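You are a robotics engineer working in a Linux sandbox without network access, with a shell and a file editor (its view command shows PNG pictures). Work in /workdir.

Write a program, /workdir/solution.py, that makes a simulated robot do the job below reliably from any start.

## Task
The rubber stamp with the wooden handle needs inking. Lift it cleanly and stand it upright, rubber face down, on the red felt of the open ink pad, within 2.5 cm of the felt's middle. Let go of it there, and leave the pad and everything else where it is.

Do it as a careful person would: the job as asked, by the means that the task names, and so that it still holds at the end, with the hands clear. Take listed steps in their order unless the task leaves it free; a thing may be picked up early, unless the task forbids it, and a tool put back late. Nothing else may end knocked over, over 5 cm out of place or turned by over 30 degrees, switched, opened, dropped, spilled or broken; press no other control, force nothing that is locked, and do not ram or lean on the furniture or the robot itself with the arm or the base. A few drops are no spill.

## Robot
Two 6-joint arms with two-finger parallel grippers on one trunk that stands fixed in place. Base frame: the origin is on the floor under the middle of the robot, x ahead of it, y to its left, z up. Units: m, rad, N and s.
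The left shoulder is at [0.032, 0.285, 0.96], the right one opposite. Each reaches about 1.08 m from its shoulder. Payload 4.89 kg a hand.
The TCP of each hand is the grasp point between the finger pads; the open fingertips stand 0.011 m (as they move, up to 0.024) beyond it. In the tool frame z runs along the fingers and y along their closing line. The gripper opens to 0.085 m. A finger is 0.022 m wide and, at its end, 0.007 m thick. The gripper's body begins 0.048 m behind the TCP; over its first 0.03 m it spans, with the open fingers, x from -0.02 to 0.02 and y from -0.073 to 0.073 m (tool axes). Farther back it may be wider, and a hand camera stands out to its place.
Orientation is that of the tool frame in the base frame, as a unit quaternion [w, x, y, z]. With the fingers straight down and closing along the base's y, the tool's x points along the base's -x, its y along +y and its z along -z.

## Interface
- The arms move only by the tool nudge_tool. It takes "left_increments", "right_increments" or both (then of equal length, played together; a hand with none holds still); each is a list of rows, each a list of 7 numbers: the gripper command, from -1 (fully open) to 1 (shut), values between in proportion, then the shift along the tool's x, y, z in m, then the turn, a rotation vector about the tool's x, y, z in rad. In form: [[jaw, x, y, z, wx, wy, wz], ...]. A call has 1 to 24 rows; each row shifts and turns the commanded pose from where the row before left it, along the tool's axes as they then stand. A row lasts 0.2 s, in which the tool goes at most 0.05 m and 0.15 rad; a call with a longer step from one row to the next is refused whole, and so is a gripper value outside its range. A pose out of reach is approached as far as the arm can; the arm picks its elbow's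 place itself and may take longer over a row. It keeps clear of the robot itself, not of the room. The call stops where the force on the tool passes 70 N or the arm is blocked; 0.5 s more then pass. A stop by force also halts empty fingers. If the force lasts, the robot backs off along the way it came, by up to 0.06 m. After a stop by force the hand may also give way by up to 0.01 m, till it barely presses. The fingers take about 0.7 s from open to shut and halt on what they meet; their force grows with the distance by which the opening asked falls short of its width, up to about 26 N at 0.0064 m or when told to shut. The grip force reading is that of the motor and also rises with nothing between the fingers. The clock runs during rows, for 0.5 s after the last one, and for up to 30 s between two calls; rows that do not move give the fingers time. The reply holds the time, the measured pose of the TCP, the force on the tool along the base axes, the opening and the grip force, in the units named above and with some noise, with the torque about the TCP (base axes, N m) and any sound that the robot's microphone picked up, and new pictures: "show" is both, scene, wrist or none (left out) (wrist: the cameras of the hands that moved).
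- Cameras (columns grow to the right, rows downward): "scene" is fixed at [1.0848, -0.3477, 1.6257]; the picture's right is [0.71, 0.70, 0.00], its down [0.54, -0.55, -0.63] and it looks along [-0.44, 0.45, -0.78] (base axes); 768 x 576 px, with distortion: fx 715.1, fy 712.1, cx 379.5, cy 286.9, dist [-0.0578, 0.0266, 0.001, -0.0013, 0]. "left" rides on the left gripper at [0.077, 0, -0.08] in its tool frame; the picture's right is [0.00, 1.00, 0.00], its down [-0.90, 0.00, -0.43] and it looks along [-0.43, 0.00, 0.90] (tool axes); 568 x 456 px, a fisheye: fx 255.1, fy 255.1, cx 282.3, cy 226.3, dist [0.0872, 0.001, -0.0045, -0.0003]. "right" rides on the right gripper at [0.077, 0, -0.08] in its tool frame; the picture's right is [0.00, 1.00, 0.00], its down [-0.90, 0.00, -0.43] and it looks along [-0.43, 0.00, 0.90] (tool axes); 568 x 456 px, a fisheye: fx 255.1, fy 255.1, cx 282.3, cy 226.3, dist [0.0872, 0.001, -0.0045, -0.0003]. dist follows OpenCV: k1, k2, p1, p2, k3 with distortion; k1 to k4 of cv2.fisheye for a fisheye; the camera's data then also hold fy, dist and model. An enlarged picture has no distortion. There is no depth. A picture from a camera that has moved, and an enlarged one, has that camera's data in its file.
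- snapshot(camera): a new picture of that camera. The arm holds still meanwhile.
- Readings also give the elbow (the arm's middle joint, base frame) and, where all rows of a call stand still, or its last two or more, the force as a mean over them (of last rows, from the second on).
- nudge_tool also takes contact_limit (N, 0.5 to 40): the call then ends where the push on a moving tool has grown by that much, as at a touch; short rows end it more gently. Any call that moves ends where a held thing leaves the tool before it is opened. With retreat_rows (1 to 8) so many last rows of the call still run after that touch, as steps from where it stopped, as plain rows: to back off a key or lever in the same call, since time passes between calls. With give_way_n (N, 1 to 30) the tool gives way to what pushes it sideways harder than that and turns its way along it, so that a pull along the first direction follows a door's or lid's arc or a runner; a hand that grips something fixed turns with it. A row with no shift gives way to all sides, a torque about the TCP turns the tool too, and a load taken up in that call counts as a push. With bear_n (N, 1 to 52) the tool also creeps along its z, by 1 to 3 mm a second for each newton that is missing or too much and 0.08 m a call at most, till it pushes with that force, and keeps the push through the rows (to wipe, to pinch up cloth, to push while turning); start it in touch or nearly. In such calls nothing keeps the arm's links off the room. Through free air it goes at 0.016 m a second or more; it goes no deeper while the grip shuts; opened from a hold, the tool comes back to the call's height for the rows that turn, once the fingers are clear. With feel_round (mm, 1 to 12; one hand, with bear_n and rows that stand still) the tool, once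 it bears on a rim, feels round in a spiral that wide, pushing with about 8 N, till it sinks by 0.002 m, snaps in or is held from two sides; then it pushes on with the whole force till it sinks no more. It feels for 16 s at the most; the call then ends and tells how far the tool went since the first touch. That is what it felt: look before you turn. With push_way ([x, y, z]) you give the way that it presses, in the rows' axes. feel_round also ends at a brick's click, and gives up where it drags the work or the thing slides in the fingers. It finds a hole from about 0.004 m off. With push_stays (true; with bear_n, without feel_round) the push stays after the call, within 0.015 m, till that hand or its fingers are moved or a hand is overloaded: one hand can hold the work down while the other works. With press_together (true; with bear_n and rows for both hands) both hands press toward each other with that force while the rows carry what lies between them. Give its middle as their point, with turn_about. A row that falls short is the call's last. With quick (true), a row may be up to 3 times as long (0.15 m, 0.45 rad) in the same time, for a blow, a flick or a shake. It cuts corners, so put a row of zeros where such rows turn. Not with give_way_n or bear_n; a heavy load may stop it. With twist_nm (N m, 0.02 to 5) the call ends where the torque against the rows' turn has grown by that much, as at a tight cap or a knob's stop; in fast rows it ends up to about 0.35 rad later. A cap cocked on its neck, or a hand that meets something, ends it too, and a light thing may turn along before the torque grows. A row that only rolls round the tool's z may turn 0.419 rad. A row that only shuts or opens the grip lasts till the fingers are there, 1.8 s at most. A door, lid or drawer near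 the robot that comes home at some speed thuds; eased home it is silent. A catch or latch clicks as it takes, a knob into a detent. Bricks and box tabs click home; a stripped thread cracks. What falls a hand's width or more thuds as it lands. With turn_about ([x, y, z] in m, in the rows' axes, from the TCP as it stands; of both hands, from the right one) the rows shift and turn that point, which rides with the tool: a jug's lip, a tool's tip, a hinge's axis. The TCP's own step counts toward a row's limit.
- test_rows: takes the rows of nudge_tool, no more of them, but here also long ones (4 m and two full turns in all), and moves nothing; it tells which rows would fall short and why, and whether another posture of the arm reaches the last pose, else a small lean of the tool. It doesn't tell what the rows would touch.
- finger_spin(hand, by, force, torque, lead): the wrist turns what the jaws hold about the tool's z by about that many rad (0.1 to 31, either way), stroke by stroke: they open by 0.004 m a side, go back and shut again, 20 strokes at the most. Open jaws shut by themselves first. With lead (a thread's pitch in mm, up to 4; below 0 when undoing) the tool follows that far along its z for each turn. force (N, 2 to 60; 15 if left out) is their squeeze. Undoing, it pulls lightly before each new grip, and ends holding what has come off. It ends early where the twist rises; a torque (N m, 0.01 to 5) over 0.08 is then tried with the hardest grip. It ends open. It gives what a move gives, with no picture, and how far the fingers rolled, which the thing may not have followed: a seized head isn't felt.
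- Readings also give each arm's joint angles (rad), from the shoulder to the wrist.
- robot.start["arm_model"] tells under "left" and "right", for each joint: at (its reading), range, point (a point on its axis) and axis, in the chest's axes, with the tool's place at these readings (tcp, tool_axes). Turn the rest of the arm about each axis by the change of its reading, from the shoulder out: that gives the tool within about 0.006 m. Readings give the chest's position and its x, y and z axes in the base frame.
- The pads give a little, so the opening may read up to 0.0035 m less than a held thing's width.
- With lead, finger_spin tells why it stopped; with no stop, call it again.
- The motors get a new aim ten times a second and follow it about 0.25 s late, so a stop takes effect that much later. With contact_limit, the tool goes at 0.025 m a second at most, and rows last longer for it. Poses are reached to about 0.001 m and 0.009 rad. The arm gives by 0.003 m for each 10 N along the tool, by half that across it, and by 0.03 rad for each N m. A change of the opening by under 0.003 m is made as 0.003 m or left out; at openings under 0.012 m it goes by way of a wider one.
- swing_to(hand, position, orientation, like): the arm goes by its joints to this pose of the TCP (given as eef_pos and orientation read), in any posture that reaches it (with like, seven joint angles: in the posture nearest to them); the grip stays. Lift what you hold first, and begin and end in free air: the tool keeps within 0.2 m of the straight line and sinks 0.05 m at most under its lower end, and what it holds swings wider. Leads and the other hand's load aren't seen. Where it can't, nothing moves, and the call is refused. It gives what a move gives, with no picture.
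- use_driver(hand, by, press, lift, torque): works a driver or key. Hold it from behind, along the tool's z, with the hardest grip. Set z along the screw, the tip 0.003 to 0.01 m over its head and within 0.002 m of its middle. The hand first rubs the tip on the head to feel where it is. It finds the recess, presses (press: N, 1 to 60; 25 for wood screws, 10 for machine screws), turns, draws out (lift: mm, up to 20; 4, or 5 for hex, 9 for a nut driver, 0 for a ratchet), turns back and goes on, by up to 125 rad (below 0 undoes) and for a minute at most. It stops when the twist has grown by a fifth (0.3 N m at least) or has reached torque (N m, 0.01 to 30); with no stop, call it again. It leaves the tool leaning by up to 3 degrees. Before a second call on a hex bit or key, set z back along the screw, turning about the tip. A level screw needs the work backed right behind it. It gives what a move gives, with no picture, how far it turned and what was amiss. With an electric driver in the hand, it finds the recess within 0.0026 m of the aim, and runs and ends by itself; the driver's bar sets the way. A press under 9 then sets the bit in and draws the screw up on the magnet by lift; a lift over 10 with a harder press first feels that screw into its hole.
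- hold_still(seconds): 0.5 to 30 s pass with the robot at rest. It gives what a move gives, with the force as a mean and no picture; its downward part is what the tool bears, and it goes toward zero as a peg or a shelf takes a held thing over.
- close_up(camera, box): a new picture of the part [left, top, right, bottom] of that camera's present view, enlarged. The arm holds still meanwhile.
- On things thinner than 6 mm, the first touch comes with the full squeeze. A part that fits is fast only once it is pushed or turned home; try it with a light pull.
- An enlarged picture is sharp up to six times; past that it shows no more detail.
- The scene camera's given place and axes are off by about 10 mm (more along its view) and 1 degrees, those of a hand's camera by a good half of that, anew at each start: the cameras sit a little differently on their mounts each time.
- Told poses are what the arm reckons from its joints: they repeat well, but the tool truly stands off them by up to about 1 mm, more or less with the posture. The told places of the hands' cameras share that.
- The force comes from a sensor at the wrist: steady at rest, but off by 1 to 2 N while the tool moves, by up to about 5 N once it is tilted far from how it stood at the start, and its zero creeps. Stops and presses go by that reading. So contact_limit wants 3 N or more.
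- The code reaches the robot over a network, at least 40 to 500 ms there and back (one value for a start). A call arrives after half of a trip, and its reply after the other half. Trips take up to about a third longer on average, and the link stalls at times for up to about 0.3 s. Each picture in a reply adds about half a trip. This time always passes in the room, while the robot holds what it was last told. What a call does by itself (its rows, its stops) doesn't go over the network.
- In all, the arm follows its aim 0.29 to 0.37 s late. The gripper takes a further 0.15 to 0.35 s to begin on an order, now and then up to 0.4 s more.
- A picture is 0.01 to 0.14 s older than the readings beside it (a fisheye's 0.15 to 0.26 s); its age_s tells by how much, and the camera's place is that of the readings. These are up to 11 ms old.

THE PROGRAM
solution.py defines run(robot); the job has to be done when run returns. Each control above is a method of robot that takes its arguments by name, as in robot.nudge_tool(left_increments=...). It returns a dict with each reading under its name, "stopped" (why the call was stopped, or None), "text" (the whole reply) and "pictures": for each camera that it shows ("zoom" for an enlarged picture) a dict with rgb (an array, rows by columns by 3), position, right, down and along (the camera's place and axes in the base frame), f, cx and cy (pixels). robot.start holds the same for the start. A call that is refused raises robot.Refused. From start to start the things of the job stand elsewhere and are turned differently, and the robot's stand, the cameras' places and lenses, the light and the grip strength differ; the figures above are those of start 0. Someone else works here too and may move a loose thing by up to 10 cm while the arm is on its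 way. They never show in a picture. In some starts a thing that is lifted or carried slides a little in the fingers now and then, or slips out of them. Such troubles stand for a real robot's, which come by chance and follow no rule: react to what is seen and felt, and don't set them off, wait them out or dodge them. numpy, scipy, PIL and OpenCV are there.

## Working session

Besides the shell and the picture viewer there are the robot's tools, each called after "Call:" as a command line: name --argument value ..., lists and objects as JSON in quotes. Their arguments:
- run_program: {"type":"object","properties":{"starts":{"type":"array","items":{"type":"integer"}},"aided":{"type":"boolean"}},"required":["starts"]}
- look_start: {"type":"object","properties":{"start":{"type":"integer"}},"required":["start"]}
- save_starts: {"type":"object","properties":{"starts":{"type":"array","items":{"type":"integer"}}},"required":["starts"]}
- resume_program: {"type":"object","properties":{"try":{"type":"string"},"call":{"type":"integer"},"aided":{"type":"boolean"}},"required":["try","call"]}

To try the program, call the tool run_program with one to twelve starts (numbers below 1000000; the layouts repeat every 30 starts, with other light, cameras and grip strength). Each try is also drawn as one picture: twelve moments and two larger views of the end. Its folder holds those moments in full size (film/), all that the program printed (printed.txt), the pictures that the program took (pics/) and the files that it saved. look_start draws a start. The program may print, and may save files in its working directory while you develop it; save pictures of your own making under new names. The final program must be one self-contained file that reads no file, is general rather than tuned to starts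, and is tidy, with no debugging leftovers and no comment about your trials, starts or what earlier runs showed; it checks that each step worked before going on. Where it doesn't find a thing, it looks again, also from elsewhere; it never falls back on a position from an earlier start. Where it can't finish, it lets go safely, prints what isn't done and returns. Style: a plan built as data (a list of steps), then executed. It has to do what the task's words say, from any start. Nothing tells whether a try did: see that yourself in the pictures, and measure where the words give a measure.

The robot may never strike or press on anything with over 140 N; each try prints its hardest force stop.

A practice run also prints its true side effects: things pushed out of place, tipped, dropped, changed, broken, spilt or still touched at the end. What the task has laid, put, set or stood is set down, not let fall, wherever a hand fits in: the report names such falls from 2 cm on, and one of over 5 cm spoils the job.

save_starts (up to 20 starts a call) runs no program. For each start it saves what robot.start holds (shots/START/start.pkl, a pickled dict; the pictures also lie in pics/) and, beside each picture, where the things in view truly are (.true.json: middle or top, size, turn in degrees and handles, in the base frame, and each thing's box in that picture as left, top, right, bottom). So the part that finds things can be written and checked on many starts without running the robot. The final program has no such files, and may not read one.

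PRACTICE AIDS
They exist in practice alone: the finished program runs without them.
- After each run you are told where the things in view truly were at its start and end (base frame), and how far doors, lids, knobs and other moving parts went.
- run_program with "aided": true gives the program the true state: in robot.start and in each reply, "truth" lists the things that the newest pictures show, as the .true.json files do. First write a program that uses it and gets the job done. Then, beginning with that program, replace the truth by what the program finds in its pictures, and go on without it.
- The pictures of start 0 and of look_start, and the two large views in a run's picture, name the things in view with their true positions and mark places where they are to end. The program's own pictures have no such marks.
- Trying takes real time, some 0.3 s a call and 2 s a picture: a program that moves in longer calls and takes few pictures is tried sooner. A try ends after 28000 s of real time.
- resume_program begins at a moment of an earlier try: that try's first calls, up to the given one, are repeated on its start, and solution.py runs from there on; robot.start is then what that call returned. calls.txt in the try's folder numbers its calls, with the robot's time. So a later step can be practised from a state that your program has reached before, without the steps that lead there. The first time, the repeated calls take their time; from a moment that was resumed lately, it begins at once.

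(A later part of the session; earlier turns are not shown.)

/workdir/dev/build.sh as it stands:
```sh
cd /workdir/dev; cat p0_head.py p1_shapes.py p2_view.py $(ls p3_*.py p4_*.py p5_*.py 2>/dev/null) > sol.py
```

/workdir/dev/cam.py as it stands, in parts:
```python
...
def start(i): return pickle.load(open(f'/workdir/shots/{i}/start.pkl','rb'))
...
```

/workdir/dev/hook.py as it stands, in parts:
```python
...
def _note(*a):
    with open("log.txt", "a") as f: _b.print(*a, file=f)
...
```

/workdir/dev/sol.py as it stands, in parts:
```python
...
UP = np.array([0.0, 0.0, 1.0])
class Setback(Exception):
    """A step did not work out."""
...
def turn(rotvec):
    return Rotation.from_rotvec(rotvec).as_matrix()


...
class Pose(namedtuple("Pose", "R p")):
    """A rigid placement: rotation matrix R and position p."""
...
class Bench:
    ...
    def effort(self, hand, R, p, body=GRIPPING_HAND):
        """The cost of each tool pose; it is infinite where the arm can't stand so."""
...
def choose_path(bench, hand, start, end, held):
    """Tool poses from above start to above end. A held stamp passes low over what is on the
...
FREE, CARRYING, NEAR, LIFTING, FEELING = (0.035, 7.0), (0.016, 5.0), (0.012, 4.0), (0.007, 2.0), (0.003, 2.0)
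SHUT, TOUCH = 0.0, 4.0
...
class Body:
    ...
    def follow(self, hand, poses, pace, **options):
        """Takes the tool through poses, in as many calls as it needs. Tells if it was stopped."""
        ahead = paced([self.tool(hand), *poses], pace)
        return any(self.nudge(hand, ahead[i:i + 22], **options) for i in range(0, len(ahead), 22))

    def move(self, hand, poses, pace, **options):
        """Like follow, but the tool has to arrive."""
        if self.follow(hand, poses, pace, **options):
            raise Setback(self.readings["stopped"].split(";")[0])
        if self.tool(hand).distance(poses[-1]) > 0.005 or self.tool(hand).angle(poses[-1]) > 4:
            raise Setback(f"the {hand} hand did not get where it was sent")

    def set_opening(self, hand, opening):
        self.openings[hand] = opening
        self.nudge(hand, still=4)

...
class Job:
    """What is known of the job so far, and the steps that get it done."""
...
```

```bash
cd /workdir/dev; cat p5_run.py; cat hook.py; cat sum.py
```

```text
# ------------------------------------------------------------------ moving and looking

# The longest shift (m) and turn (degrees) of one row.
FREE, CARRYING, NEAR, LIFTING, FEELING = (0.035, 7.0), (0.016, 5.0), (0.012, 4.0), (0.007, 2.0), (0.003, 2.0)
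SHUT, TOUCH = 0.0, 4.0


def paced(poses, pace):
    """Poses along a chain, spaced evenly so that no step is longer than the pace."""
    poses = [b for a, b in zip([None] + poses, poses) if a is None or a.distance(b) + a.angle(b) > 1e-5]
    rows = np.cumsum([0] + [max(a.distance(b) / pace[0], a.angle(b) / pace[1]) for a, b in zip(poses, poses[1:])])
    if len(poses) < 2:
        return []
    at = np.linspace(0, rows[-1], int(rows[-1]) + 2)[1:]
    turns = Slerp(rows, Rotation.from_matrix([pose.R for pose in poses]))(at).as_matrix()
    places = np.stack([np.interp(at, rows, c) for c in np.array([pose.p for pose in poses]).T], 1)
    return list(map(Pose, turns, places))


class Body:
    """The robot's arms and cameras."""

    def __init__(self, robot):
        self.robot, self.readings = robot, robot.start
        self.openings = dict.fromkeys(HANDS, FULL_WIDTH)
        self.mounts = {}
        for hand in HANDS:
            self.hand_view(hand)

    def tool(self, hand):
        w, x, y, z = self.readings[f"{hand}_orientation"]
        return Pose(Rotation.from_quat([x, y, z, w]).as_matrix(), np.array(self.readings[f"{hand}_eef_pos"], float))

    def width(self, hand):
        return self.readings[f"{hand}_grip_width"]

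    def nudge(self, hand, poses=(), still=2, **options):
        """One call that takes the tool through poses and lets it settle. Tells if it was stopped."""
        chain = [self.tool(hand), *poses]
        steps = [a.inverse() @ b for a, b in zip(chain, chain[1:])]
        rows = [np.r_[step.p, rotvec(step.R)].tolist() for step in steps] + [[0.0] * 6] * still
        jaw = 1 - 2 * self.openings[hand] / FULL_WIDTH
        try:
            self.readings = self.robot.nudge_tool(**{f"{hand}_increments": [[jaw] + row for row in rows]}, **options)
        except self.robot.Refused as refusal:
            raise Setback(f"a move was refused: {refusal}") from refusal
        return bool(self.readings["stopped"])

    def follow(self, hand, poses, pace, **options):
        """Takes the tool through poses, in as many calls as it needs. Tells if it was stopped."""
        ahead = paced([self.tool(hand), *poses], pace)
        return any(self.nudge(hand, ahead[i:i + 22], **options) for i in range(0, len(ahead), 22))

    def move(self, hand, poses, pace, **options):
        """Like follow, but the tool has to arrive."""
        if self.follow(hand, poses, pace, **options):
            raise Setback(self.readings["stopped"].split(";")[0])
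        if self.tool(hand).distance(poses[-1]) > 0.005 or self.tool(hand).angle(poses[-1]) > 4:
            raise Setback(f"the {hand} hand did not get where it was sent")

    def set_opening(self, hand, opening):
        self.openings[hand] = opening
        self.nudge(hand, still=4)

    def hand_view(self, hand):
        """The view of a hand's camera in the last readings. Open fingers show how it is mounted."""
        tool, view = self.tool(hand), View(self.readings["pictures"][hand])
        view.camera = tool.inverse() @ view.camera
        mount = self.mounts.get(hand, Fit(view.camera, 0.45, 1))
        if self.width(hand) > FULL_WIDTH - 0.001:
            mount = self.mounts[hand] = best_fit([mount, find_mount(view)], 0)
        view.camera = tool @ mount.pose
        view.covers = [tool.apply(part) for part in hand_parts(self.width(hand))[:4]]
        return view

    def look(self, hand):
        self.nudge(hand, still=1, show="wrist")
        return self.hand_view(hand)

    def look_from_room(self):
        return View(self.robot.snapshot(camera="scene")["pictures"]["scene"])


class Job:
    """What is known of the job so far, and the steps that get it done."""

    def __init__(self, robot):
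        self.body = Body(robot)
        self.hand = None  # the hand that is at work over the bench
        self.bench = None
        self.tints = {}  # the bench's colour in each camera
        self.stamp = None  # where the stamp is thought to be
        self.held = None  # the stamp in the tool's frame, while it is held
        self.rest = None  # where the held stamp is to be set down
        self.surveys = 0

    # -------- getting about

    def travel(self, hand, goal):
        start = self.body.tool(hand)
        if start.distance(goal) > 0.002 or start.angle(goal) > 1:
            path = choose_path(self.bench, hand, start, goal, None) if self.bench else []
            self.body.move(hand, path + [goal], FREE)

    def take_over(self, hand):
        """Parks the other hand out of the way."""
        if hand != self.hand:
            other, = set(HANDS) - {hand}
            self.travel(other, Pose(euler("Y", 160)[0], np.array([0.48, 0.5 * HANDS[other], 1.15])))
            self.hand = hand

    def look_at(self, point, seen_from):
        hand, pose = choose_view(self.bench, point, self.hand, seen_from)
        self.take_over(hand)
        self.travel(hand, pose)
        view = self.body.look(hand)
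        seen_from.append(view.camera.p)
        return view

    # -------- finding the things

    def survey(self):
        """Looks over the whole bench with all cameras, each time from somewhat elsewhere."""
        x, z, tilt, inward = SURVEYS[self.surveys % len(SURVEYS)]
        self.surveys += 1
        views = {}
        for hand in sorted(HANDS, key=lambda hand: hand != self.hand):
            side = HANDS[hand]
            self.travel(hand, Pose(euler("ZY", -side * inward, 180 - tilt)[0], np.array([x, 0.2 * side, z])))
            views[hand] = self.body.look(hand)
        self.hand = None
        views["scene"] = self.body.look_from_room()
        if not self.bench:
            felts = [find_felt(view) for view in views.values()]
            felt = max(filter(None, felts), key=lambda f: f.support * f.seen, default=None)
            if not felt:
                raise Setback("the ink pad is not to be seen")
            self.tints = {name: bench_colour(view, felt.pose) for name, view in views.items()}
            self.bench = Bench([views[hand] for hand in HANDS], felt.pose)
        else:
            felt = best_fit(filter(None, (find_felt(view, self.bench.felt) for view in views.values())), 0)
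            self.bench.felt = felt.pose if felt else self.bench.felt
        fits = {name: find_stamps(view, self.bench.height, self.tints[name]) for name, view in views.items()}
        self.stamp = most_seen(fits.values())

    def get_bearings(self):
        """Surveys the bench unless the stamp's place is known roughly, and picks a hand."""
        if not self.stamp:
            self.survey()
        if not self.stamp:
            raise Setback("the stamp is not to be seen")
        if not self.hand:
            ways = [grips(self.bench, hand, self.stamp) for hand in HANDS]
            self.take_over(onto_felt(self.bench, ways, self.stamp).hand or "left")

    def measure_felt(self):
        seen_from = []
        for _ in range(4):
            view = self.look_at(self.bench.felt.p, seen_from)
            aimed, found = self.bench.felt, find_felt(view, self.bench.felt)
            if found:
                self.bench.felt = found.pose
                if found.pose.distance(aimed) < 0.06:
                    return
        self.stamp = None
        raise Setback("the felt is not where it was seen")

    def measure_stamp(self):
        """Looks at the stamp from nearby, till one view is clear or two views agree."""
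        seen_from, before = [], None
        for _ in range(5):
            aimed = self.stamp
            view, tint = self.look_at(aimed.p, seen_from), self.tints[self.hand]
            fits = find_stamps(view, self.bench.height, tint) + [fit_stamp(view, aimed, tint, NEARBY)]
            found = best_fit((f for f in fits if self.bench.can_bear(f.pose)), 0.5)
            if found:
                self.stamp = found.pose
                clear = found.support > 0.68 and found.pose.distance(aimed) < 0.07
                if clear or before and alike(found.pose, before.pose):
                    self.stamp = settled(found.pose)
                    return self.measure_block(view)
            elif len(seen_from) > 1 and not before:
                break
            before = found
        self.stamp = None
        raise Setback("the stamp is not where it was seen")

    def measure_block(self, view):
        if self.stamp.tilt < 10 and self.stamp.p[2] + FACE > self.bench.height + 0.022:
            found = find_block(view, np.r_[self.stamp.p[:2], self.bench.height], self.tints[self.hand])
            self.bench.block = found.pose if found.support > 0.5 else self.bench.block

    def is_done(self):
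        """Whether the stamp was last seen upright on the felt's middle."""
        face = self.bench.felt.inverse() @ self.stamp @ level_pose(FACE * UP, 0)
        corners = face.apply(STAMP.pieces[0] - FACE * UP)[:, :2]
        return (face.tilt < 10 and abs(face.p[2]) < 0.008 and np.hypot(*face.p[:2]) < 0.018
                and np.all(np.abs(corners) < FELT_SIZE / 2 + 0.001))

    # -------- taking the stamp

    def come_near(self, grip):
        self.travel(self.hand, backed(self.stamp @ grip, 0.1))
        self.body.set_opening(self.hand, GRIP_WIDTH)
        self.check_stamp()

    def close_in(self, grip, short_by):
        goal = backed(self.stamp @ grip, short_by)
        self.body.move(self.hand, [goal], NEAR, contact_limit=2 * TOUCH)
        self.check_stamp()

    def check_stamp(self):
        """Makes sure that the stamp is still there, and refines its place."""
        view, tint = self.body.look(self.hand), self.tints[self.hand]
        found = best_fit((fit_stamp(view, self.stamp.moved(shift), tint, NEARBY) for shift in RETRIES), 0.45)
        if not found or not alike(found.pose, self.stamp):
            raise Setback("the stamp is no longer as it was seen")
        self.stamp = settled(found.pose)

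    def grip(self, grip):
        goal = self.stamp @ grip
        if self.body.tool(self.hand).distance(goal) > 0.002:
            self.body.move(self.hand, [Pose(self.body.tool(self.hand).R, goal.p)], NEAR, contact_limit=2 * TOUCH)
        self.body.set_opening(self.hand, SHUT)
        if abs(self.body.width(self.hand) - KNOB_WIDTH) > 0.005:
            raise Setback("the fingers missed the knob")
        self.held = self.body.tool(self.hand).inverse() @ self.stamp
        self.held.p[1] = 0

    def check_hold(self):
        """Makes sure that the stamp is in the hand, and finds how it sits there. Gives the view."""
        view, tool = self.body.look(self.hand), self.body.tool(self.hand)
        self.stamp = tool @ self.held
        if not self.holds():
            raise Setback("the stamp has slipped out of the fingers")
        found = find_held(view, tool, self.held, self.tints[self.hand])
        self.held = found.pose if found else self.held
        view.covers += [(tool @ self.held).apply(piece) for piece in STAMP.pieces[1:]]
        return view

    def lift(self):
        self.body.move(self.hand, [self.body.tool(self.hand).moved(LIFT * UP)], LIFTING)
        self.check_hold()

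    # -------- setting it down

    def carry_to(self, goal):
        tool = self.body.tool(self.hand)
        self.body.move(self.hand, choose_path(self.bench, self.hand, tool, goal, self.held), CARRYING)
        return self.check_hold()

    def carry(self, choose):
        """Takes the stamp over the place that choose gives it, even if it slides or the pad moves."""
        for _ in range(6):
            grip = self.held.inverse()
            ways = [Grips(self.hand, np.zeros(1), grip.R[None], grip.p[None])]
            transfer = choose(self.bench, ways, self.body.tool(self.hand) @ self.held)
            if not transfer.hand:
                raise Setback("there is no place to which the hand can take the stamp")
            felt, view = self.bench.felt, self.carry_to(transfer.rest @ grip)
            self.rest = transfer.rest
            if transfer.final:
                self.follow_felt(view)
                self.rest = alike_to(self.bench.felt, felt) @ felt.inverse() @ self.rest
            stamp = self.body.tool(self.hand) @ self.held
            if np.hypot(*(stamp.p - self.rest.p)[:2]) < 0.008 and stamp.angle(self.rest) < 8:
                return
        raise Setback("the stamp could not be brought over its place")

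    def follow_felt(self, view):
        """Finds the felt under the held stamp, else from farther back, else with the room's camera."""
        felt, tool = self.bench.felt, self.body.tool(self.hand)
        found = find_felt(view, felt, 0.003)
        if not found and tool.R[2, 0] < 0.1:
            back = tool.moved(0.02 * UP + 0.06 * unit((tool.R[:, 0] - tool.R[:, 2]) * [1, 1, 0]))
            found = find_felt(self.carry_to(back), felt, 0.003)
        if not found:
            found = find_felt(self.body.look_from_room(), felt)
            if not found:
                raise Setback("the felt is no longer to be seen")
            if np.hypot(*(found.pose.p - felt.p)[:2]) < 0.03:
                return
        self.bench.felt = Pose(found.pose.R, np.r_[found.pose.p[:2], felt.p[2]])

    def set_down(self):
        goal, tool = self.rest @ self.held.inverse(), self.body.tool(self.hand)
        self.body.move(self.hand, [Pose(goal.R, np.r_[goal.p[:2], tool.p[2]])], NEAR)
        touched = self.body.follow(self.hand, [goal.moved(-0.014 * UP)], FEELING, contact_limit=TOUCH)
        self.stamp = self.body.tool(self.hand) @ self.held
        if not touched or not self.holds():
            raise Setback("the stamp did not come to rest")

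    def let_go(self):
        self.body.set_opening(self.hand, GRIP_WIDTH)
        if self.body.width(self.hand) < GRIP_WIDTH - 0.008:
            raise Setback("the fingers did not open")
        self.held = None

    def withdraw(self):
        self.body.move(self.hand, [backed(self.body.tool(self.hand), 0.09)], NEAR)
        self.body.set_opening(self.hand, FULL_WIDTH)

    def holds(self):
        return self.body.openings[self.hand] == SHUT and self.body.width(self.hand) > 0.008

    def make_safe(self):
        """After a setback: puts down what is still held and takes the hand away from the bench."""
        if not self.hand:
            return
        if self.held and self.holds():
            with suppress(Setback):
                execute(self, PUTTING_ASIDE)
        if self.held and self.holds():
            self.body.follow(self.hand, [self.body.tool(self.hand).moved(-0.12 * UP)], FEELING, contact_limit=TOUCH)
        if self.held:
            self.stamp, self.held = self.body.tool(self.hand) @ self.held, None
        if self.holds():
            self.body.set_opening(self.hand, min(FULL_WIDTH, self.body.width(self.hand) + 0.026))
        if self.body.openings[self.hand] < FULL_WIDTH:
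            self.body.follow(self.hand, [backed(self.body.tool(self.hand), 0.07).moved(0.02 * UP)], NEAR)
            self.body.set_opening(self.hand, FULL_WIDTH)


SURVEYS = [(0.62, 1.2, 35, 0), (0.68, 1.28, 20, 10), (0.58, 1.12, 45, 15)]
NEARBY = [0.006, 0.006, 0.005, 5, 5, 8]
RETRIES = np.vstack([np.zeros(3), 0.004 * np.eye(3), -0.004 * np.eye(3)])


def backed(tool, by):
    return tool.moved(-by * tool.R[:, 2])


def alike_to(a, b):
    """Of the two poses in which a two-sided thing looks as at a, the one nearer to b."""
    return min(a, a @ HALF_TURN, key=b.angle)


def alike(a, b):
    return a.distance(b) < 0.012 and alike_to(a, b).angle(b) < 15


def settled(stamp):
    return stamp.levelled() if stamp.tilt < 8 else stamp


def most_seen(fits_by_view):
    """The pose for which the views together give the most support, or None."""
    bests = [best for best in (best_fit(fits, 0.5) for fits in fits_by_view) if best]
    votes = [sum(other.support - 0.45 for other in bests if other.pose.distance(best.pose) < 0.07)
             + 0.1 * best.support for best in bests]
    return bests[np.argmax(votes)].pose if bests else None


def find_held(view, tool, held, bench):
    """The fit of the stamp in the tool's frame. Between the pads it may have slid and swung."""
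    view = copy(view)
    view.camera, view.covers = tool.inverse() @ view.camera, [tool.inverse().apply(c) for c in view.covers]
    for swings in (np.arange(-16, 17, 4), np.arange(-90, 91, 5)):
        guesses = [Pose(R @ held.R, held.p + shift) for R in euler("Y", swings)
                   for shift in ([0, 0, 0], 0.004 * tool.R.T @ -UP)]
        found = best_fit((fit_stamp(view, guess, bench, [0.003, 0.001, 0.003, 3, 5, 3]) for guess in guesses), 0.55)
        if found:
            return found
    return None


# ------------------------------------------------------------------ the plan

Step = namedtuple("Step", "name action arguments", defaults=[()])

FINDING = [
    Step("look over the bench", Job.get_bearings),
    Step("look at the felt", Job.measure_felt),
    Step("look at the stamp", Job.measure_stamp),
]
LEAVING = [
    Step("set the stamp down", Job.set_down),
    Step("let go", Job.let_go),
    Step("withdraw", Job.withdraw),
]
PUTTING_ASIDE = [Step("carry the stamp aside", Job.carry, (lambda *given: cheapest(onto_bench(*given)),)), *LEAVING]


def moving_plan(job):
    """The steps that take the stamp to the felt, or to a spot from which it can get there."""
    transfer = choose_transfer(job.bench, [grips(job.bench, hand, job.stamp) for hand in HANDS], job.stamp)
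    if not transfer.hand:
        job.stamp = None
        raise Setback("no hand can take the stamp where it lies")
    return [
        Step("make room for the hand", Job.take_over, (transfer.hand,)),
        Step("come near the stamp", Job.come_near, (transfer.grip,)),
        Step("close in on the knob", Job.close_in, (transfer.grip, 0.045)),
        Step("put the fingers beside the knob", Job.close_in, (transfer.grip, 0.0)),
        Step("grip the knob", Job.grip, (transfer.grip,)),
        Step("lift the stamp", Job.lift),
        Step("carry the stamp", Job.carry, (choose_transfer,)),
        *LEAVING,
    ]


def execute(job, plan):
    for step in plan:
        try:
            step.action(job, *step.arguments)
        except Setback as setback:
            raise Setback(f"{step.name}: {setback}") from setback


def run(robot):
    job = Job(robot)
    for rounds_left in range(9, -1, -1):
        try:
            execute(job, FINDING)
            if job.is_done():
                print("Done: the stamp stands on the middle of the felt.")
                return
            if rounds_left:
                execute(job, moving_plan(job))
        except Setback as setback:
            print(f"Setback in {setback}.")
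            job.make_safe()
    print("Not done: the stamp was not seen standing on the middle of the felt.")


# ---- development hook (not part of the final file)
import pickle as _pk, builtins as _b, time as _t
np.set_printoptions(precision=3, suppress=True, linewidth=200)
_LOG = []
def _note(*a):
    with open("log.txt", "a") as f: _b.print(*a, file=f)
def print(*a):
    _b.print(*a); _note('PRINT', *a)
def _d(P):
    return None if P is None else '%s y%.0f t%.0f' % (np.round(P.p, 4), P.yaw, P.tilt)
def _tool(T):
    a = T.R[:, 2]; return '%s az%.0f t%.0f %s' % (np.round(T.p, 3), np.degrees(np.arctan2(a[1], a[0])), np.degrees(np.arccos(-a[2])), '_' if T.R[2, 0] <= 0 else '^')
class _Rec:
    def __init__(s, robot): s._r = robot; s.start = robot.start; s.Refused = robot.Refused; s.n = 0; s.tag = 'start'; _LOG.append(('start', robot.start))
    def __getattr__(s, name):
        def f(**k):
            r = getattr(s._r, name)(**k); s.n += 1
            if r.get('pictures'): _LOG.append((s.tag, r))
            if r.get('stopped'): _note('      call', s.n, 'STOP', r['stopped'][:110])
            for l in r['text'].split('\n'):
                if l.startswith('heard'): _note('      call', s.n, l)
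            for t in r.get('truth', []):
                if t['name'] == 'rubber stamp': _note('      call', s.n, 'truth', t['handles'][0], t['yaw'], t['tilt'])
            return r
        return f
_best = best_fit
def _wrap(name, show):
    f = globals()[name]
    def g(*a, **k):
        r = f(*a, **k); _note('     ', name, show(r)); return r
    globals()[name] = g
_wrap('find_felt', lambda f: f and '%s %.2f/%.2f' % (_d(f.pose), f.support, f.seen))
_wrap('find_held', lambda f: f and '%s pitch %.1f %.2f' % (np.round(f.pose.p, 4), np.degrees(np.arctan2(-f.pose.R[0, 2], -f.pose.R[2, 2])), f.support))
_wrap('choose_transfer', lambda t: t.hand and '%.1f %s final=%s rest %s tool %s' % (t.cost, t.hand, t.final, _d(t.rest), _tool(t.rest @ t.grip)))
def best_fit(fits, least):
    fits = list(fits); r = _best(fits, least); a = _best(fits, -1)
    if least in (0.5, 0.45) and a: _note('      best_fit', _d(a.pose), '%.2f' % a.support)
    return r
def execute(job, plan):
    for step in plan:
        job.body.robot.tag = step.name; t = _t.process_time()
        try:
            step.action(job, *step.arguments)
        except Setback as setback:
            raise Setback(f"{step.name}: {setback}") from setback
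        finally:
            _note('%s | call %d t=%.0f cpu %.1f | %s %s w%.4f | stamp %s' % (step.name, job.body.robot.n, job.body.readings['time_s'], _t.process_time() - t, job.hand, job.hand and _tool(job.body.tool(job.hand)), job.body.width(job.hand or 'left'), _d(job.stamp)))
_run = run
def run(robot):
    try: _run(_Rec(robot))
    finally: _pk.dump(_LOG, open('log.pkl', 'wb'))
import sys,glob,re
for d in sorted(glob.glob('/workdir/runs/'+sys.argv[1]+'_*'),key=lambda s:int(re.findall(r'\d+',s)[-1])):
    try: L=open(d+'/log.txt').read().split('\n')
    except FileNotFoundError: print(d,'no log'); continue
    sup=[l.split()[-1] for l in L if 'best_fit' in l]; held=[l.split()[-2] if 'pitch' in l else 'None' for l in L if 'find_held' in l]
    print(d.split('_')[-1],'sup',' '.join(s[1:] for s in sup),'| held',' '.join(held),'|',[l.split()[1] for l in L if 'choose_transfer' in l],[l.strip()[:40] for l in L if 'heard' in l])
```

```bash
cd /workdir/dev; sh build.sh; cat sol.py hook.py > ../solution.py; python3 -c "import ast;ast.parse(open('/workdir/solution.py').read())"; ls /workdir/runs | tail -3
```

```text
008_start58
008_start59
008_start60
```

Call:
run_program --starts '[87,79,77,82,63,65]'

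```text
start 87: the program ran to its end; ended at 110 s after 37 calls; force stops 0; side effects: none; picture: runs/009_start87/film.png
truly, at the start (base frame, m): rubber stamp middle [0.73, -0.08, 0.919], turned 0.0 degrees; ink pad top [0.744, 0.336, 0.864], turned -113.0 degrees; half-lap joint sample middle [0.73, -0.08, 0.865], turned 90.0 degrees; ink pad middle [0.777, 0.322, 0.858], turned -113.0 degrees; thickness gauge switch switch middle [0.939, 0.685, 0.892], turned to -0.0 degrees (shut 0.0, open 90.0)
truly, at the end (base frame, m): rubber stamp middle [0.744, 0.336, 0.903], turned -112.0 degrees; ink pad top [0.744, 0.336, 0.864], turned -113.0 degrees; ink pad middle [0.777, 0.322, 0.858], turned -113.0 degrees; thickness gauge lever middle [0.979, 0.398, 1.226], turned to -0.0 degrees (shut 0.0, open 70.0); thickness gauge probe middle [1.01, 0.45, 1.123], slid to -0.0 (shut 0.0, open 0.07); thickness gauge switch switch middle [0.939, 0.685, 0.892], turned to -0.0 degrees (shut 0.0, open 90.0)
truly, parts that move: thickness gauge switch switch turns from 0 (shut) to 90 (open) degrees: -0 at the start, -0 to -0 on the way, -0 at the end; thickness gauge lever turns from 0 (shut) to 70 (open) degrees: -0 at the start, -0 to -0 on the way, -0 at the end; thickness gauge probe slides from 0 (shut) to 70 (open) mm: -0 at the start, -0 to -0 on the way, -0 at the end; strapping machine switch switch turns from 0 (shut) to 90 (open) degrees: -0 at the start, -0 to -0 on the way, -0 at the end
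Done: the stamp stands on the middle of the felt.

start 79: the program ran to its end; ended at 81 s after 34 calls; force stops 0; side effects: none; picture: runs/009_start79/film.png
truly, at the start (base frame, m): rubber stamp middle [1.065, -0.08, 0.919], turned 0.0 degrees; ink pad top [0.941, 0.144, 0.864], turned -47.0 degrees
truly, at the end (base frame, m): rubber stamp middle [0.941, 0.144, 0.903], turned -35.0 degrees; ink pad top [0.941, 0.144, 0.864], turned -47.0 degrees; ink pad middle [0.968, 0.169, 0.858], turned -47.0 degrees; thickness gauge lever middle [1.029, 0.398, 1.226], turned to -0.0 degrees (shut 0.0, open 70.0); thickness gauge probe middle [1.06, 0.45, 1.123], slid to -0.0 (shut 0.0, open 0.07); half-lap joint sample middle [1.065, -0.08, 0.865], turned 90.0 degrees
truly, parts that move: thickness gauge lever turns from 0 (shut) to 70 (open) degrees: -0 at the start, -0 to -0 on the way, -0 at the end; thickness gauge probe slides from 0 (shut) to 70 (open) mm: -0 at the start, -0 to -0 on the way, -0 at the end
Done: the stamp stands on the middle of the felt.

start 77: the program ran to its end; ended at 76 s after 33 calls; force stops 0; side effects: none; picture: runs/009_start77/film.png
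truly, at the start (base frame, m): rubber stamp middle [0.838, -0.08, 0.919], turned 0.0 degrees; ink pad top [1.05, -0.036, 0.864], turned 3.0 degrees; half-lap joint sample middle [0.838, -0.08, 0.865], turned 90.0 degrees
truly, at the end (base frame, m): rubber stamp middle [1.048, -0.037, 0.903], turned 4.0 degrees; ink pad top [1.05, -0.036, 0.864], turned 3.0 degrees; half-lap joint sample middle [0.838, -0.08, 0.865], turned 90.0 degrees; ink pad middle [1.048, 0.0, 0.858], turned 3.0 degrees; inspection card middle [1.25, -0.05, 0.851], turned 0.0 degrees
Done: the stamp stands on the middle of the felt.

start 82: the program ran to its end; ended at 70 s after 32 calls; force stops 0; side effects: none; picture: runs/009_start82/film.png
truly, at the start (base frame, m): rubber stamp middle [0.956, -0.08, 0.919], turned 0.0 degrees; ink pad top [0.805, 0.048, 0.864], turned 113.0 degrees; thickness gauge lever middle [0.979, 0.398, 1.226], turned to -0.0 degrees (shut 0.0, open 70.0); ink pad middle [0.772, 0.034, 0.858], turned 113.0 degrees; thickness gauge probe middle [1.01, 0.45, 1.123], slid to -0.0 (shut 0.0, open 0.07)
truly, at the end (base frame, m): rubber stamp middle [0.805, 0.048, 0.903], turned 114.0 degrees; ink pad top [0.805, 0.048, 0.864], turned 113.0 degrees; ink pad middle [0.772, 0.034, 0.858], turned 113.0 degrees; half-lap joint sample middle [0.956, -0.08, 0.865], turned 90.0 degrees; thickness gauge lever middle [0.979, 0.398, 1.226], turned to -0.0 degrees (shut 0.0, open 70.0)
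truly, parts that move: thickness gauge lever turns from 0 (shut) to 70 (open) degrees: -0 at the start, -0 to -0 on the way, -0 at the end; thickness gauge probe slides from 0 (shut) to 70 (open) mm: -0 at the start, -0 to -0 on the way, -0 at the end
Done: the stamp stands on the middle of the felt.

start 63: the program ran to its end; ended at 71 s after 31 calls; force stops 0; side effects: none; picture: runs/009_start63/film.png
truly, at the start (base frame, m): rubber stamp middle [0.92, -0.043, 0.919], turned 0.0 degrees; ink pad top [1.08, 0.223, 0.864], turned 126.0 degrees
truly, at the end (base frame, m): rubber stamp middle [1.081, 0.222, 0.903], turned -42.0 degrees; ink pad top [1.08, 0.223, 0.864], turned 126.0 degrees; thickness gauge lever middle [1.029, 0.398, 1.226], turned to -0.0 degrees (shut 0.0, open 70.0); thickness gauge probe middle [1.06, 0.45, 1.123], slid to -0.0 (shut 0.0, open 0.07); ink pad middle [1.051, 0.202, 0.858], turned 126.0 degrees; half-lap joint sample middle [0.92, -0.043, 0.865], turned 90.0 degrees
truly, parts that move: thickness gauge probe slides from 0 (shut) to 70 (open) mm: -0 at the start, -0 to -0 on the way, -0 at the end; thickness gauge lever turns from 0 (shut) to 70 (open) degrees: -0 at the start, -0 to -0 on the way, -0 at the end; thickness gauge switch switch turns from 0 (shut) to 90 (open) degrees: -0 at the start, -0 to -0 on the way, -0 at the end
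Done: the stamp stands on the middle of the felt.

start 65: the program ran to its end; ended at 88 s after 40 calls; force stops 0; side effects: none; picture: runs/009_start65/film.png
truly, at the start (base frame, m): rubber stamp middle [0.867, -0.03, 0.919], turned 0.0 degrees; ink pad top [0.918, 0.218, 0.864], turned -81.0 degrees; half-lap joint sample middle [0.867, -0.03, 0.865], turned 90.0 degrees
truly, at the end (base frame, m): rubber stamp middle [0.917, 0.218, 0.903], turned 99.0 degrees; ink pad top [0.918, 0.218, 0.864], turned -80.0 degrees; ink pad middle [0.954, 0.224, 0.858], turned -80.0 degrees; half-lap joint sample middle [0.867, -0.03, 0.865], turned 90.0 degrees; thickness gauge lever middle [1.079, 0.448, 1.226], turned to -0.0 degrees (shut 0.0, open 70.0); thickness gauge probe middle [1.11, 0.5, 1.123], slid to -0.0 (shut 0.0, open 0.07)
truly, parts that move: thickness gauge lever turns from 0 (shut) to 70 (open) degrees: -0 at the start, -0 to -0 on the way, -0 at the end; thickness gauge probe slides from 0 (shut) to 70 (open) mm: -0 at the start, -0 to -0 on the way, -0 at the end
Setback in come near the stamp: the stamp is no longer as it was seen.
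Done: the stamp stands on the middle of the felt.
```

```bash
cd /workdir; python3 dev/sum.py 009; cat runs/009_start65/log.txt; cat runs/009_start87/log.txt
```

```text
start63 sup .64 .70 .69 .79 .74 .78 .77 .75 | held 54.2 55.7 | ['12.6', '8.0'] []
start65 sup .53 .66 .64 .75 .69 .72 .66 .70 .79 .75 | held 29.3 30.7 | ['4.4', '4.4', '2.8'] []
start77 sup .62 .70 .81 .67 .68 .69 .72 .73 .75 | held 56.0 54.8 | ['22.1', '6.5'] []
start79 sup .61 .60 .61 .72 .77 .78 .75 .67 .71 | held 59.2 58.2 | ['34.0', '15.3'] []
start82 sup .56 .69 .80 .86 .87 .85 .86 .74 | held 35.6 36.1 | ['7.4', '6.8'] []
start87 sup .68 .67 .69 .84 .76 .79 .81 .64 .69 | held 15.0 15.1 | ['15.4', '8.8'] []
      find_felt [0.909 0.22  0.87 ] y-81 t0 0.78/1.00
      find_felt [0.899 0.199 0.88 ] y-81 t0 0.85/1.00
      find_felt [0.932 0.206 0.869] y-80 t0 0.83/1.00
      best_fit [ 0.89  -0.043  0.922] y-6 t5 0.53
      best_fit [ 0.876 -0.025  0.933] y177 t3 0.66
      best_fit [ 0.876 -0.032  0.922] y-4 t2 0.64
look over the bench | call 6 t=17 cpu 7.4 | left [0.62 0.2  1.2 ] az-0 t35 _ w0.0851 | stamp [ 0.876 -0.025  0.933] y177 t3
      find_felt [0.917 0.218 0.865] y-80 t0 0.92/1.00
look at the felt | call 8 t=21 cpu 0.3 | left [0.897 0.199 1.021] az1 t24 _ w0.0851 | stamp [ 0.876 -0.025  0.933] y177 t3
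      best_fit [ 0.871 -0.034  0.935] y180 t2 0.75
look at the stamp | call 10 t=25 cpu 2.3 | left [0.847 0.009 1.085] az-50 t36 _ w0.0851 | stamp [ 0.871 -0.034  0.935] y180 t0
      choose_transfer 4.4 left final=True rest [0.917 0.218 0.926] y-80 t0 tool [0.917 0.219 0.925] az40 t30 _
make room for the hand | call 10 t=25 cpu 0.0 | left [0.847 0.009 1.085] az-50 t36 _ w0.0851 | stamp [ 0.871 -0.034  0.935] y180 t0
      best_fit [ 0.866 -0.027  0.944] y180 t1 0.69
come near the stamp | call 13 t=32 cpu 0.1 | left [0.846 0.01  1.021] az-60 t30 _ w0.0562 | stamp [ 0.871 -0.034  0.935] y180 t0
PRINT Setback in come near the stamp: the stamp is no longer as it was seen.
look over the bench | call 15 t=37 cpu 0.0 | left [0.828 0.04  1.1  ] az-60 t30 _ w0.0851 | stamp [ 0.871 -0.034  0.935] y180 t0
      find_felt [0.917 0.219 0.865] y-80 t0 0.91/1.00
look at the felt | call 17 t=40 cpu 0.3 | left [0.915 0.218 1.004] az-1 t24 _ w0.0851 | stamp [ 0.871 -0.034  0.935] y180 t0
      best_fit [ 0.869 -0.032  0.937] y180 t1 0.72
look at the stamp | call 19 t=44 cpu 2.2 | left [0.849 0.004 1.085] az-60 t36 _ w0.0851 | stamp [ 0.869 -0.032  0.937] y180 t0
      choose_transfer 4.4 left final=True rest [0.917 0.219 0.925] y-80 t0 tool [0.917 0.219 0.925] az40 t30 _
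make room for the hand | call 19 t=44 cpu 0.0 | left [0.849 0.004 1.085] az-60 t36 _ w0.0851 | stamp [ 0.869 -0.032  0.937] y180 t0
      best_fit [ 0.865 -0.026  0.945] y180 t1 0.66
come near the stamp | call 22 t=51 cpu 0.1 | left [0.844 0.011 1.023] az-60 t30 _ w0.0562 | stamp [ 0.865 -0.026  0.945] y180 t0
      best_fit [ 0.868 -0.031  0.94 ] y180 t1 0.70
close in on the knob | call 24 t=55 cpu 0.1 | left [ 0.854 -0.007  0.983] az-60 t30 _ w0.0562 | stamp [ 0.868 -0.031  0.94 ] y180 t0
      best_fit [ 0.868 -0.031  0.941] y179 t2 0.79
put the fingers beside the knob | call 26 t=59 cpu 0.1 | left [ 0.868 -0.03   0.939] az-59 t30 _ w0.0562 | stamp [ 0.868 -0.031  0.941] y179 t0
grip the knob | call 27 t=61 cpu 0.0 | left [ 0.868 -0.03   0.939] az-59 t30 _ w0.0308 | stamp [ 0.868 -0.031  0.941] y179 t0
      find_held [ 0.     0.    -0.003] pitch 29.3 0.69
lift the stamp | call 29 t=65 cpu 0.3 | left [ 0.869 -0.03   0.981] az-60 t30 _ w0.0308 | stamp [ 0.869 -0.031  0.983] y179 t0
      choose_transfer 2.8 left final=True rest [0.917 0.219 0.925] y-80 t0 tool [0.918 0.219 0.923] az42 t29 _
      find_held [-0.001 -0.    -0.002] pitch 30.7 0.76
      find_felt [0.917 0.218 0.863] y-80 t0 0.88/0.72
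carry the stamp | call 31 t=71 cpu 0.5 | left [0.918 0.22  0.945] az42 t29 _ w0.0308 | stamp [0.916 0.219 0.947] y-80 t0
      call 33 STOP stopped in row 11 (left hand): the force on the tool changed by as much as was asked; the commanded pose now l
set the stamp down | call 33 t=75 cpu 0.0 | left [0.918 0.219 0.923] az39 t31 _ w0.0308 | stamp [0.918 0.218 0.925] y-80 t0
let go | call 34 t=77 cpu 0.0 | left [0.918 0.219 0.923] az39 t31 _ w0.0562 | stamp [0.918 0.218 0.925] y-80 t0
withdraw | call 36 t=82 cpu 0.0 | left [0.882 0.19  1.001] az39 t31 _ w0.0851 | stamp [0.918 0.218 0.925] y-80 t0
look over the bench | call 36 t=82 cpu 0.0 | left [0.882 0.19  1.001] az39 t31 _ w0.0851 | stamp [0.918 0.218 0.925] y-80 t0
      find_felt [0.917 0.219 0.865] y-80 t0 0.77/1.00
look at the felt | call 38 t=85 cpu 0.2 | left [0.915 0.218 1.004] az0 t24 _ w0.0851 | stamp [0.918 0.218 0.925] y-80 t0
      best_fit [0.915 0.219 0.928] y-81 t0 0.75
look at the stamp | call 40 t=88 cpu 2.2 | left [0.916 0.218 1.065] az-0 t24 _ w0.0851 | stamp [0.915 0.219 0.928] y-81 t0
PRINT Done: the stamp stands on the middle of the felt.
      find_felt [0.74  0.335 0.867] y-113 t0 0.94/1.00
      find_felt [0.736 0.322 0.874] y-113 t0 0.94/1.00
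      find_felt [0.743 0.335 0.85 ] y-113 t0 0.95/1.00
      best_fit [ 0.735 -0.087  0.935] y-180 t1 0.68
      best_fit [ 0.741 -0.073  0.925] y4 t2 0.67
      best_fit [ 0.719 -0.062  0.9  ] y-0 t3 0.69
look over the bench | call 6 t=19 cpu 6.8 | left [0.62  0.199 1.2  ] az0 t35 _ w0.0853 | stamp [ 0.719 -0.062  0.9  ] y-0 t3
      find_felt [0.743 0.336 0.863] y-113 t0 0.82/1.00
look at the felt | call 8 t=24 cpu 0.2 | left [0.742 0.335 0.99 ] az-1 t24 _ w0.0853 | stamp [ 0.719 -0.062  0.9  ] y-0 t3
      best_fit [ 0.731 -0.081  0.939] y-0 t1 0.84
look at the stamp | call 10 t=29 cpu 2.4 | left [ 0.716 -0.061  1.038] az-19 t24 _ w0.0853 | stamp [ 0.731 -0.081  0.939] y-0 t0
      choose_transfer 15.4 left final=True rest [0.743 0.336 0.924] y-113 t0 tool [0.743 0.336 0.923] az147 t15 _
make room for the hand | call 10 t=29 cpu 0.0 | left [ 0.716 -0.061  1.038] az-19 t24 _ w0.0853 | stamp [ 0.731 -0.081  0.939] y-0 t0
      best_fit [ 0.729 -0.081  0.939] y1 t0 0.76
come near the stamp | call 13 t=40 cpu 0.1 | left [ 0.736 -0.056  1.034] az-100 t15 _ w0.0564 | stamp [ 0.729 -0.081  0.939] y1 t0
      best_fit [ 0.73  -0.081  0.941] y0 t0 0.79
close in on the knob | call 15 t=45 cpu 0.1 | left [ 0.731 -0.07   0.982] az-98 t15 _ w0.0564 | stamp [ 0.73  -0.081  0.941] y0 t0
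      best_fit [ 0.73  -0.08   0.942] y0 t0 0.81
put the fingers beside the knob | call 17 t=50 cpu 0.1 | left [ 0.73 -0.08  0.94] az-101 t15 _ w0.0564 | stamp [ 0.73  -0.08   0.942] y0 t0
grip the knob | call 18 t=52 cpu 0.0 | left [ 0.73 -0.08  0.94] az-101 t15 _ w0.0308 | stamp [ 0.73  -0.08   0.942] y0 t0
      find_held [ 0.     0.    -0.001] pitch 15.0 0.74
lift the stamp | call 20 t=57 cpu 0.3 | left [ 0.73  -0.08   0.982] az-101 t15 _ w0.0308 | stamp [ 0.73  -0.08   0.983] y0 t0
      choose_transfer 8.8 left final=True rest [0.743 0.336 0.924] y-113 t0 tool [0.743 0.337 0.923] az148 t15 _
      find_held [-0.     0.    -0.001] pitch 15.1 0.89
      find_felt [0.744 0.336 0.863] y-113 t0 0.83/0.75
carry the stamp | call 24 t=73 cpu 0.5 | left [0.742 0.337 0.944] az148 t15 _ w0.0308 | stamp [0.742 0.337 0.946] y-113 t0
      call 26 STOP stopped in row 9 (left hand): the force on the tool changed by as much as was asked; the commanded pose now li
set the stamp down | call 26 t=78 cpu 0.0 | left [0.744 0.336 0.924] az146 t15 _ w0.0308 | stamp [0.744 0.336 0.925] y-112 t0
let go | call 27 t=80 cpu 0.0 | left [0.744 0.336 0.924] az146 t15 _ w0.0564 | stamp [0.744 0.336 0.925] y-112 t0
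withdraw | call 29 t=86 cpu 0.0 | left [0.763 0.323 1.011] az146 t15 _ w0.0853 | stamp [0.744 0.336 0.925] y-112 t0
look over the bench | call 29 t=86 cpu 0.0 | left [0.763 0.323 1.011] az146 t15 _ w0.0853 | stamp [0.744 0.336 0.925] y-112 t0
      find_felt None
      find_felt [0.743 0.337 0.864] y-113 t0 0.85/1.00
look at the felt | call 33 t=98 cpu 0.5 | left [0.722 0.375 1.016] az-60 t36 _ w0.0853 | stamp [0.744 0.336 0.925] y-112 t0
      best_fit [0.746 0.335 0.922] y65 t0 0.64
      best_fit [0.744 0.335 0.924] y68 t1 0.69
look at the stamp | call 37 t=109 cpu 4.4 | left [0.723 0.374 1.074] az-60 t36 _ w0.0853 | stamp [0.744 0.335 0.924] y68 t0
PRINT Done: the stamp stands on the middle of the felt.
```

View /workdir/runs/009_start65/film.png

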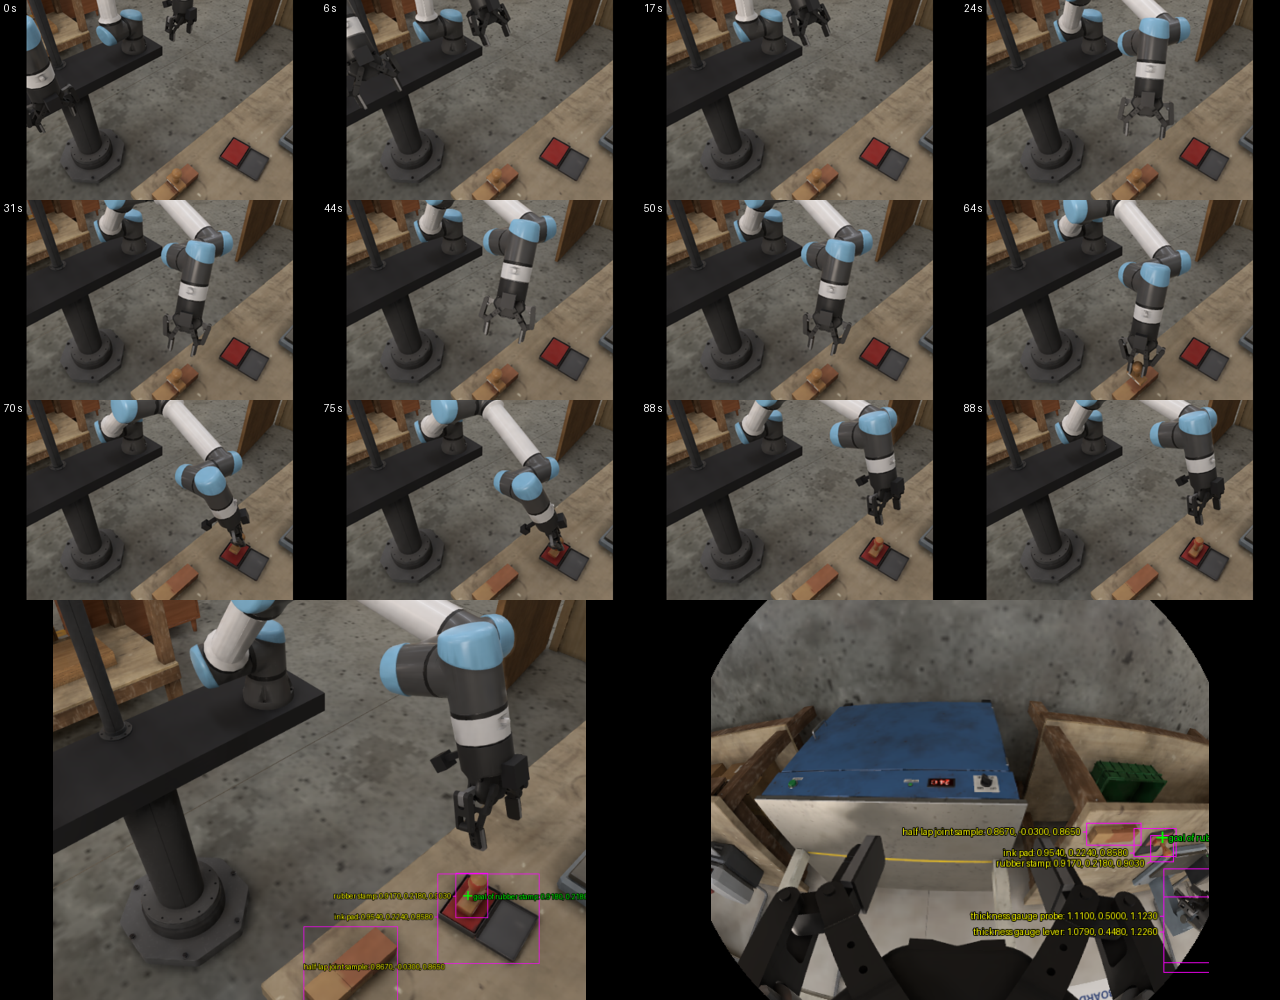

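```bash
cd /workdir/dev; sed -i 's/return a.distance(b) < 0.012 and alike_to/return a.distance(b) < 0.02 and alike_to/' p5_run.py
cat > fault.py <<'EOF'

# ---- fault injection for practice (not part of the final file)
import zlib as _z
_F = {'n': 0}
_carry_to = Job.carry_to
def _bad_carry(self, goal):
    if _F['n'] < _DROPS:
        _F['n'] += 1
        rng = np.random.default_rng(_z.crc32(repr(self.body.robot.start['left_eef_pos']).encode()) + _F['n'] + _SEED)
        tool = self.body.tool(self.hand)
        path = choose_path(self.bench, self.hand, tool, goal, self.held)
        k = int(rng.uniform(0.0, 1.0) * 60) + 1
        self.body.move(self.hand, path[:k], CARRYING)
        tool = self.body.tool(self.hand)
        a = rng.uniform(0, 2 * np.pi); ang = np.radians(rng.uniform(*_TILT))
        best = None
        for a in rng.uniform(0, 2 * np.pi, 20):
            g = Pose(turn(ang * np.array([np.cos(a), np.sin(a), 0])) @ tool.R, tool.p + 0.008 * UP)
            if np.isfinite(self.bench.effort(self.hand, g.R[None], g.p[None])[0]): best = g; break
        if best: self.body.follow(self.hand, [best], CARRYING)
        _note('   FAULT drop at', k, 'tilt', np.degrees(ang) if best else 0)
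        self.body.set_opening(self.hand, 0.045); self.body.set_opening(self.hand, SHUT)
        raise Setback('injected drop')
    return _carry_to(self, goal)
Job.carry_to = _bad_carry
EOF
sh build.sh; (cat sol.py hook.py; echo "_DROPS=1; _SEED=0; _TILT=(0,40)"; cat fault.py) > ../solution.py
```

```text
(no output)
```

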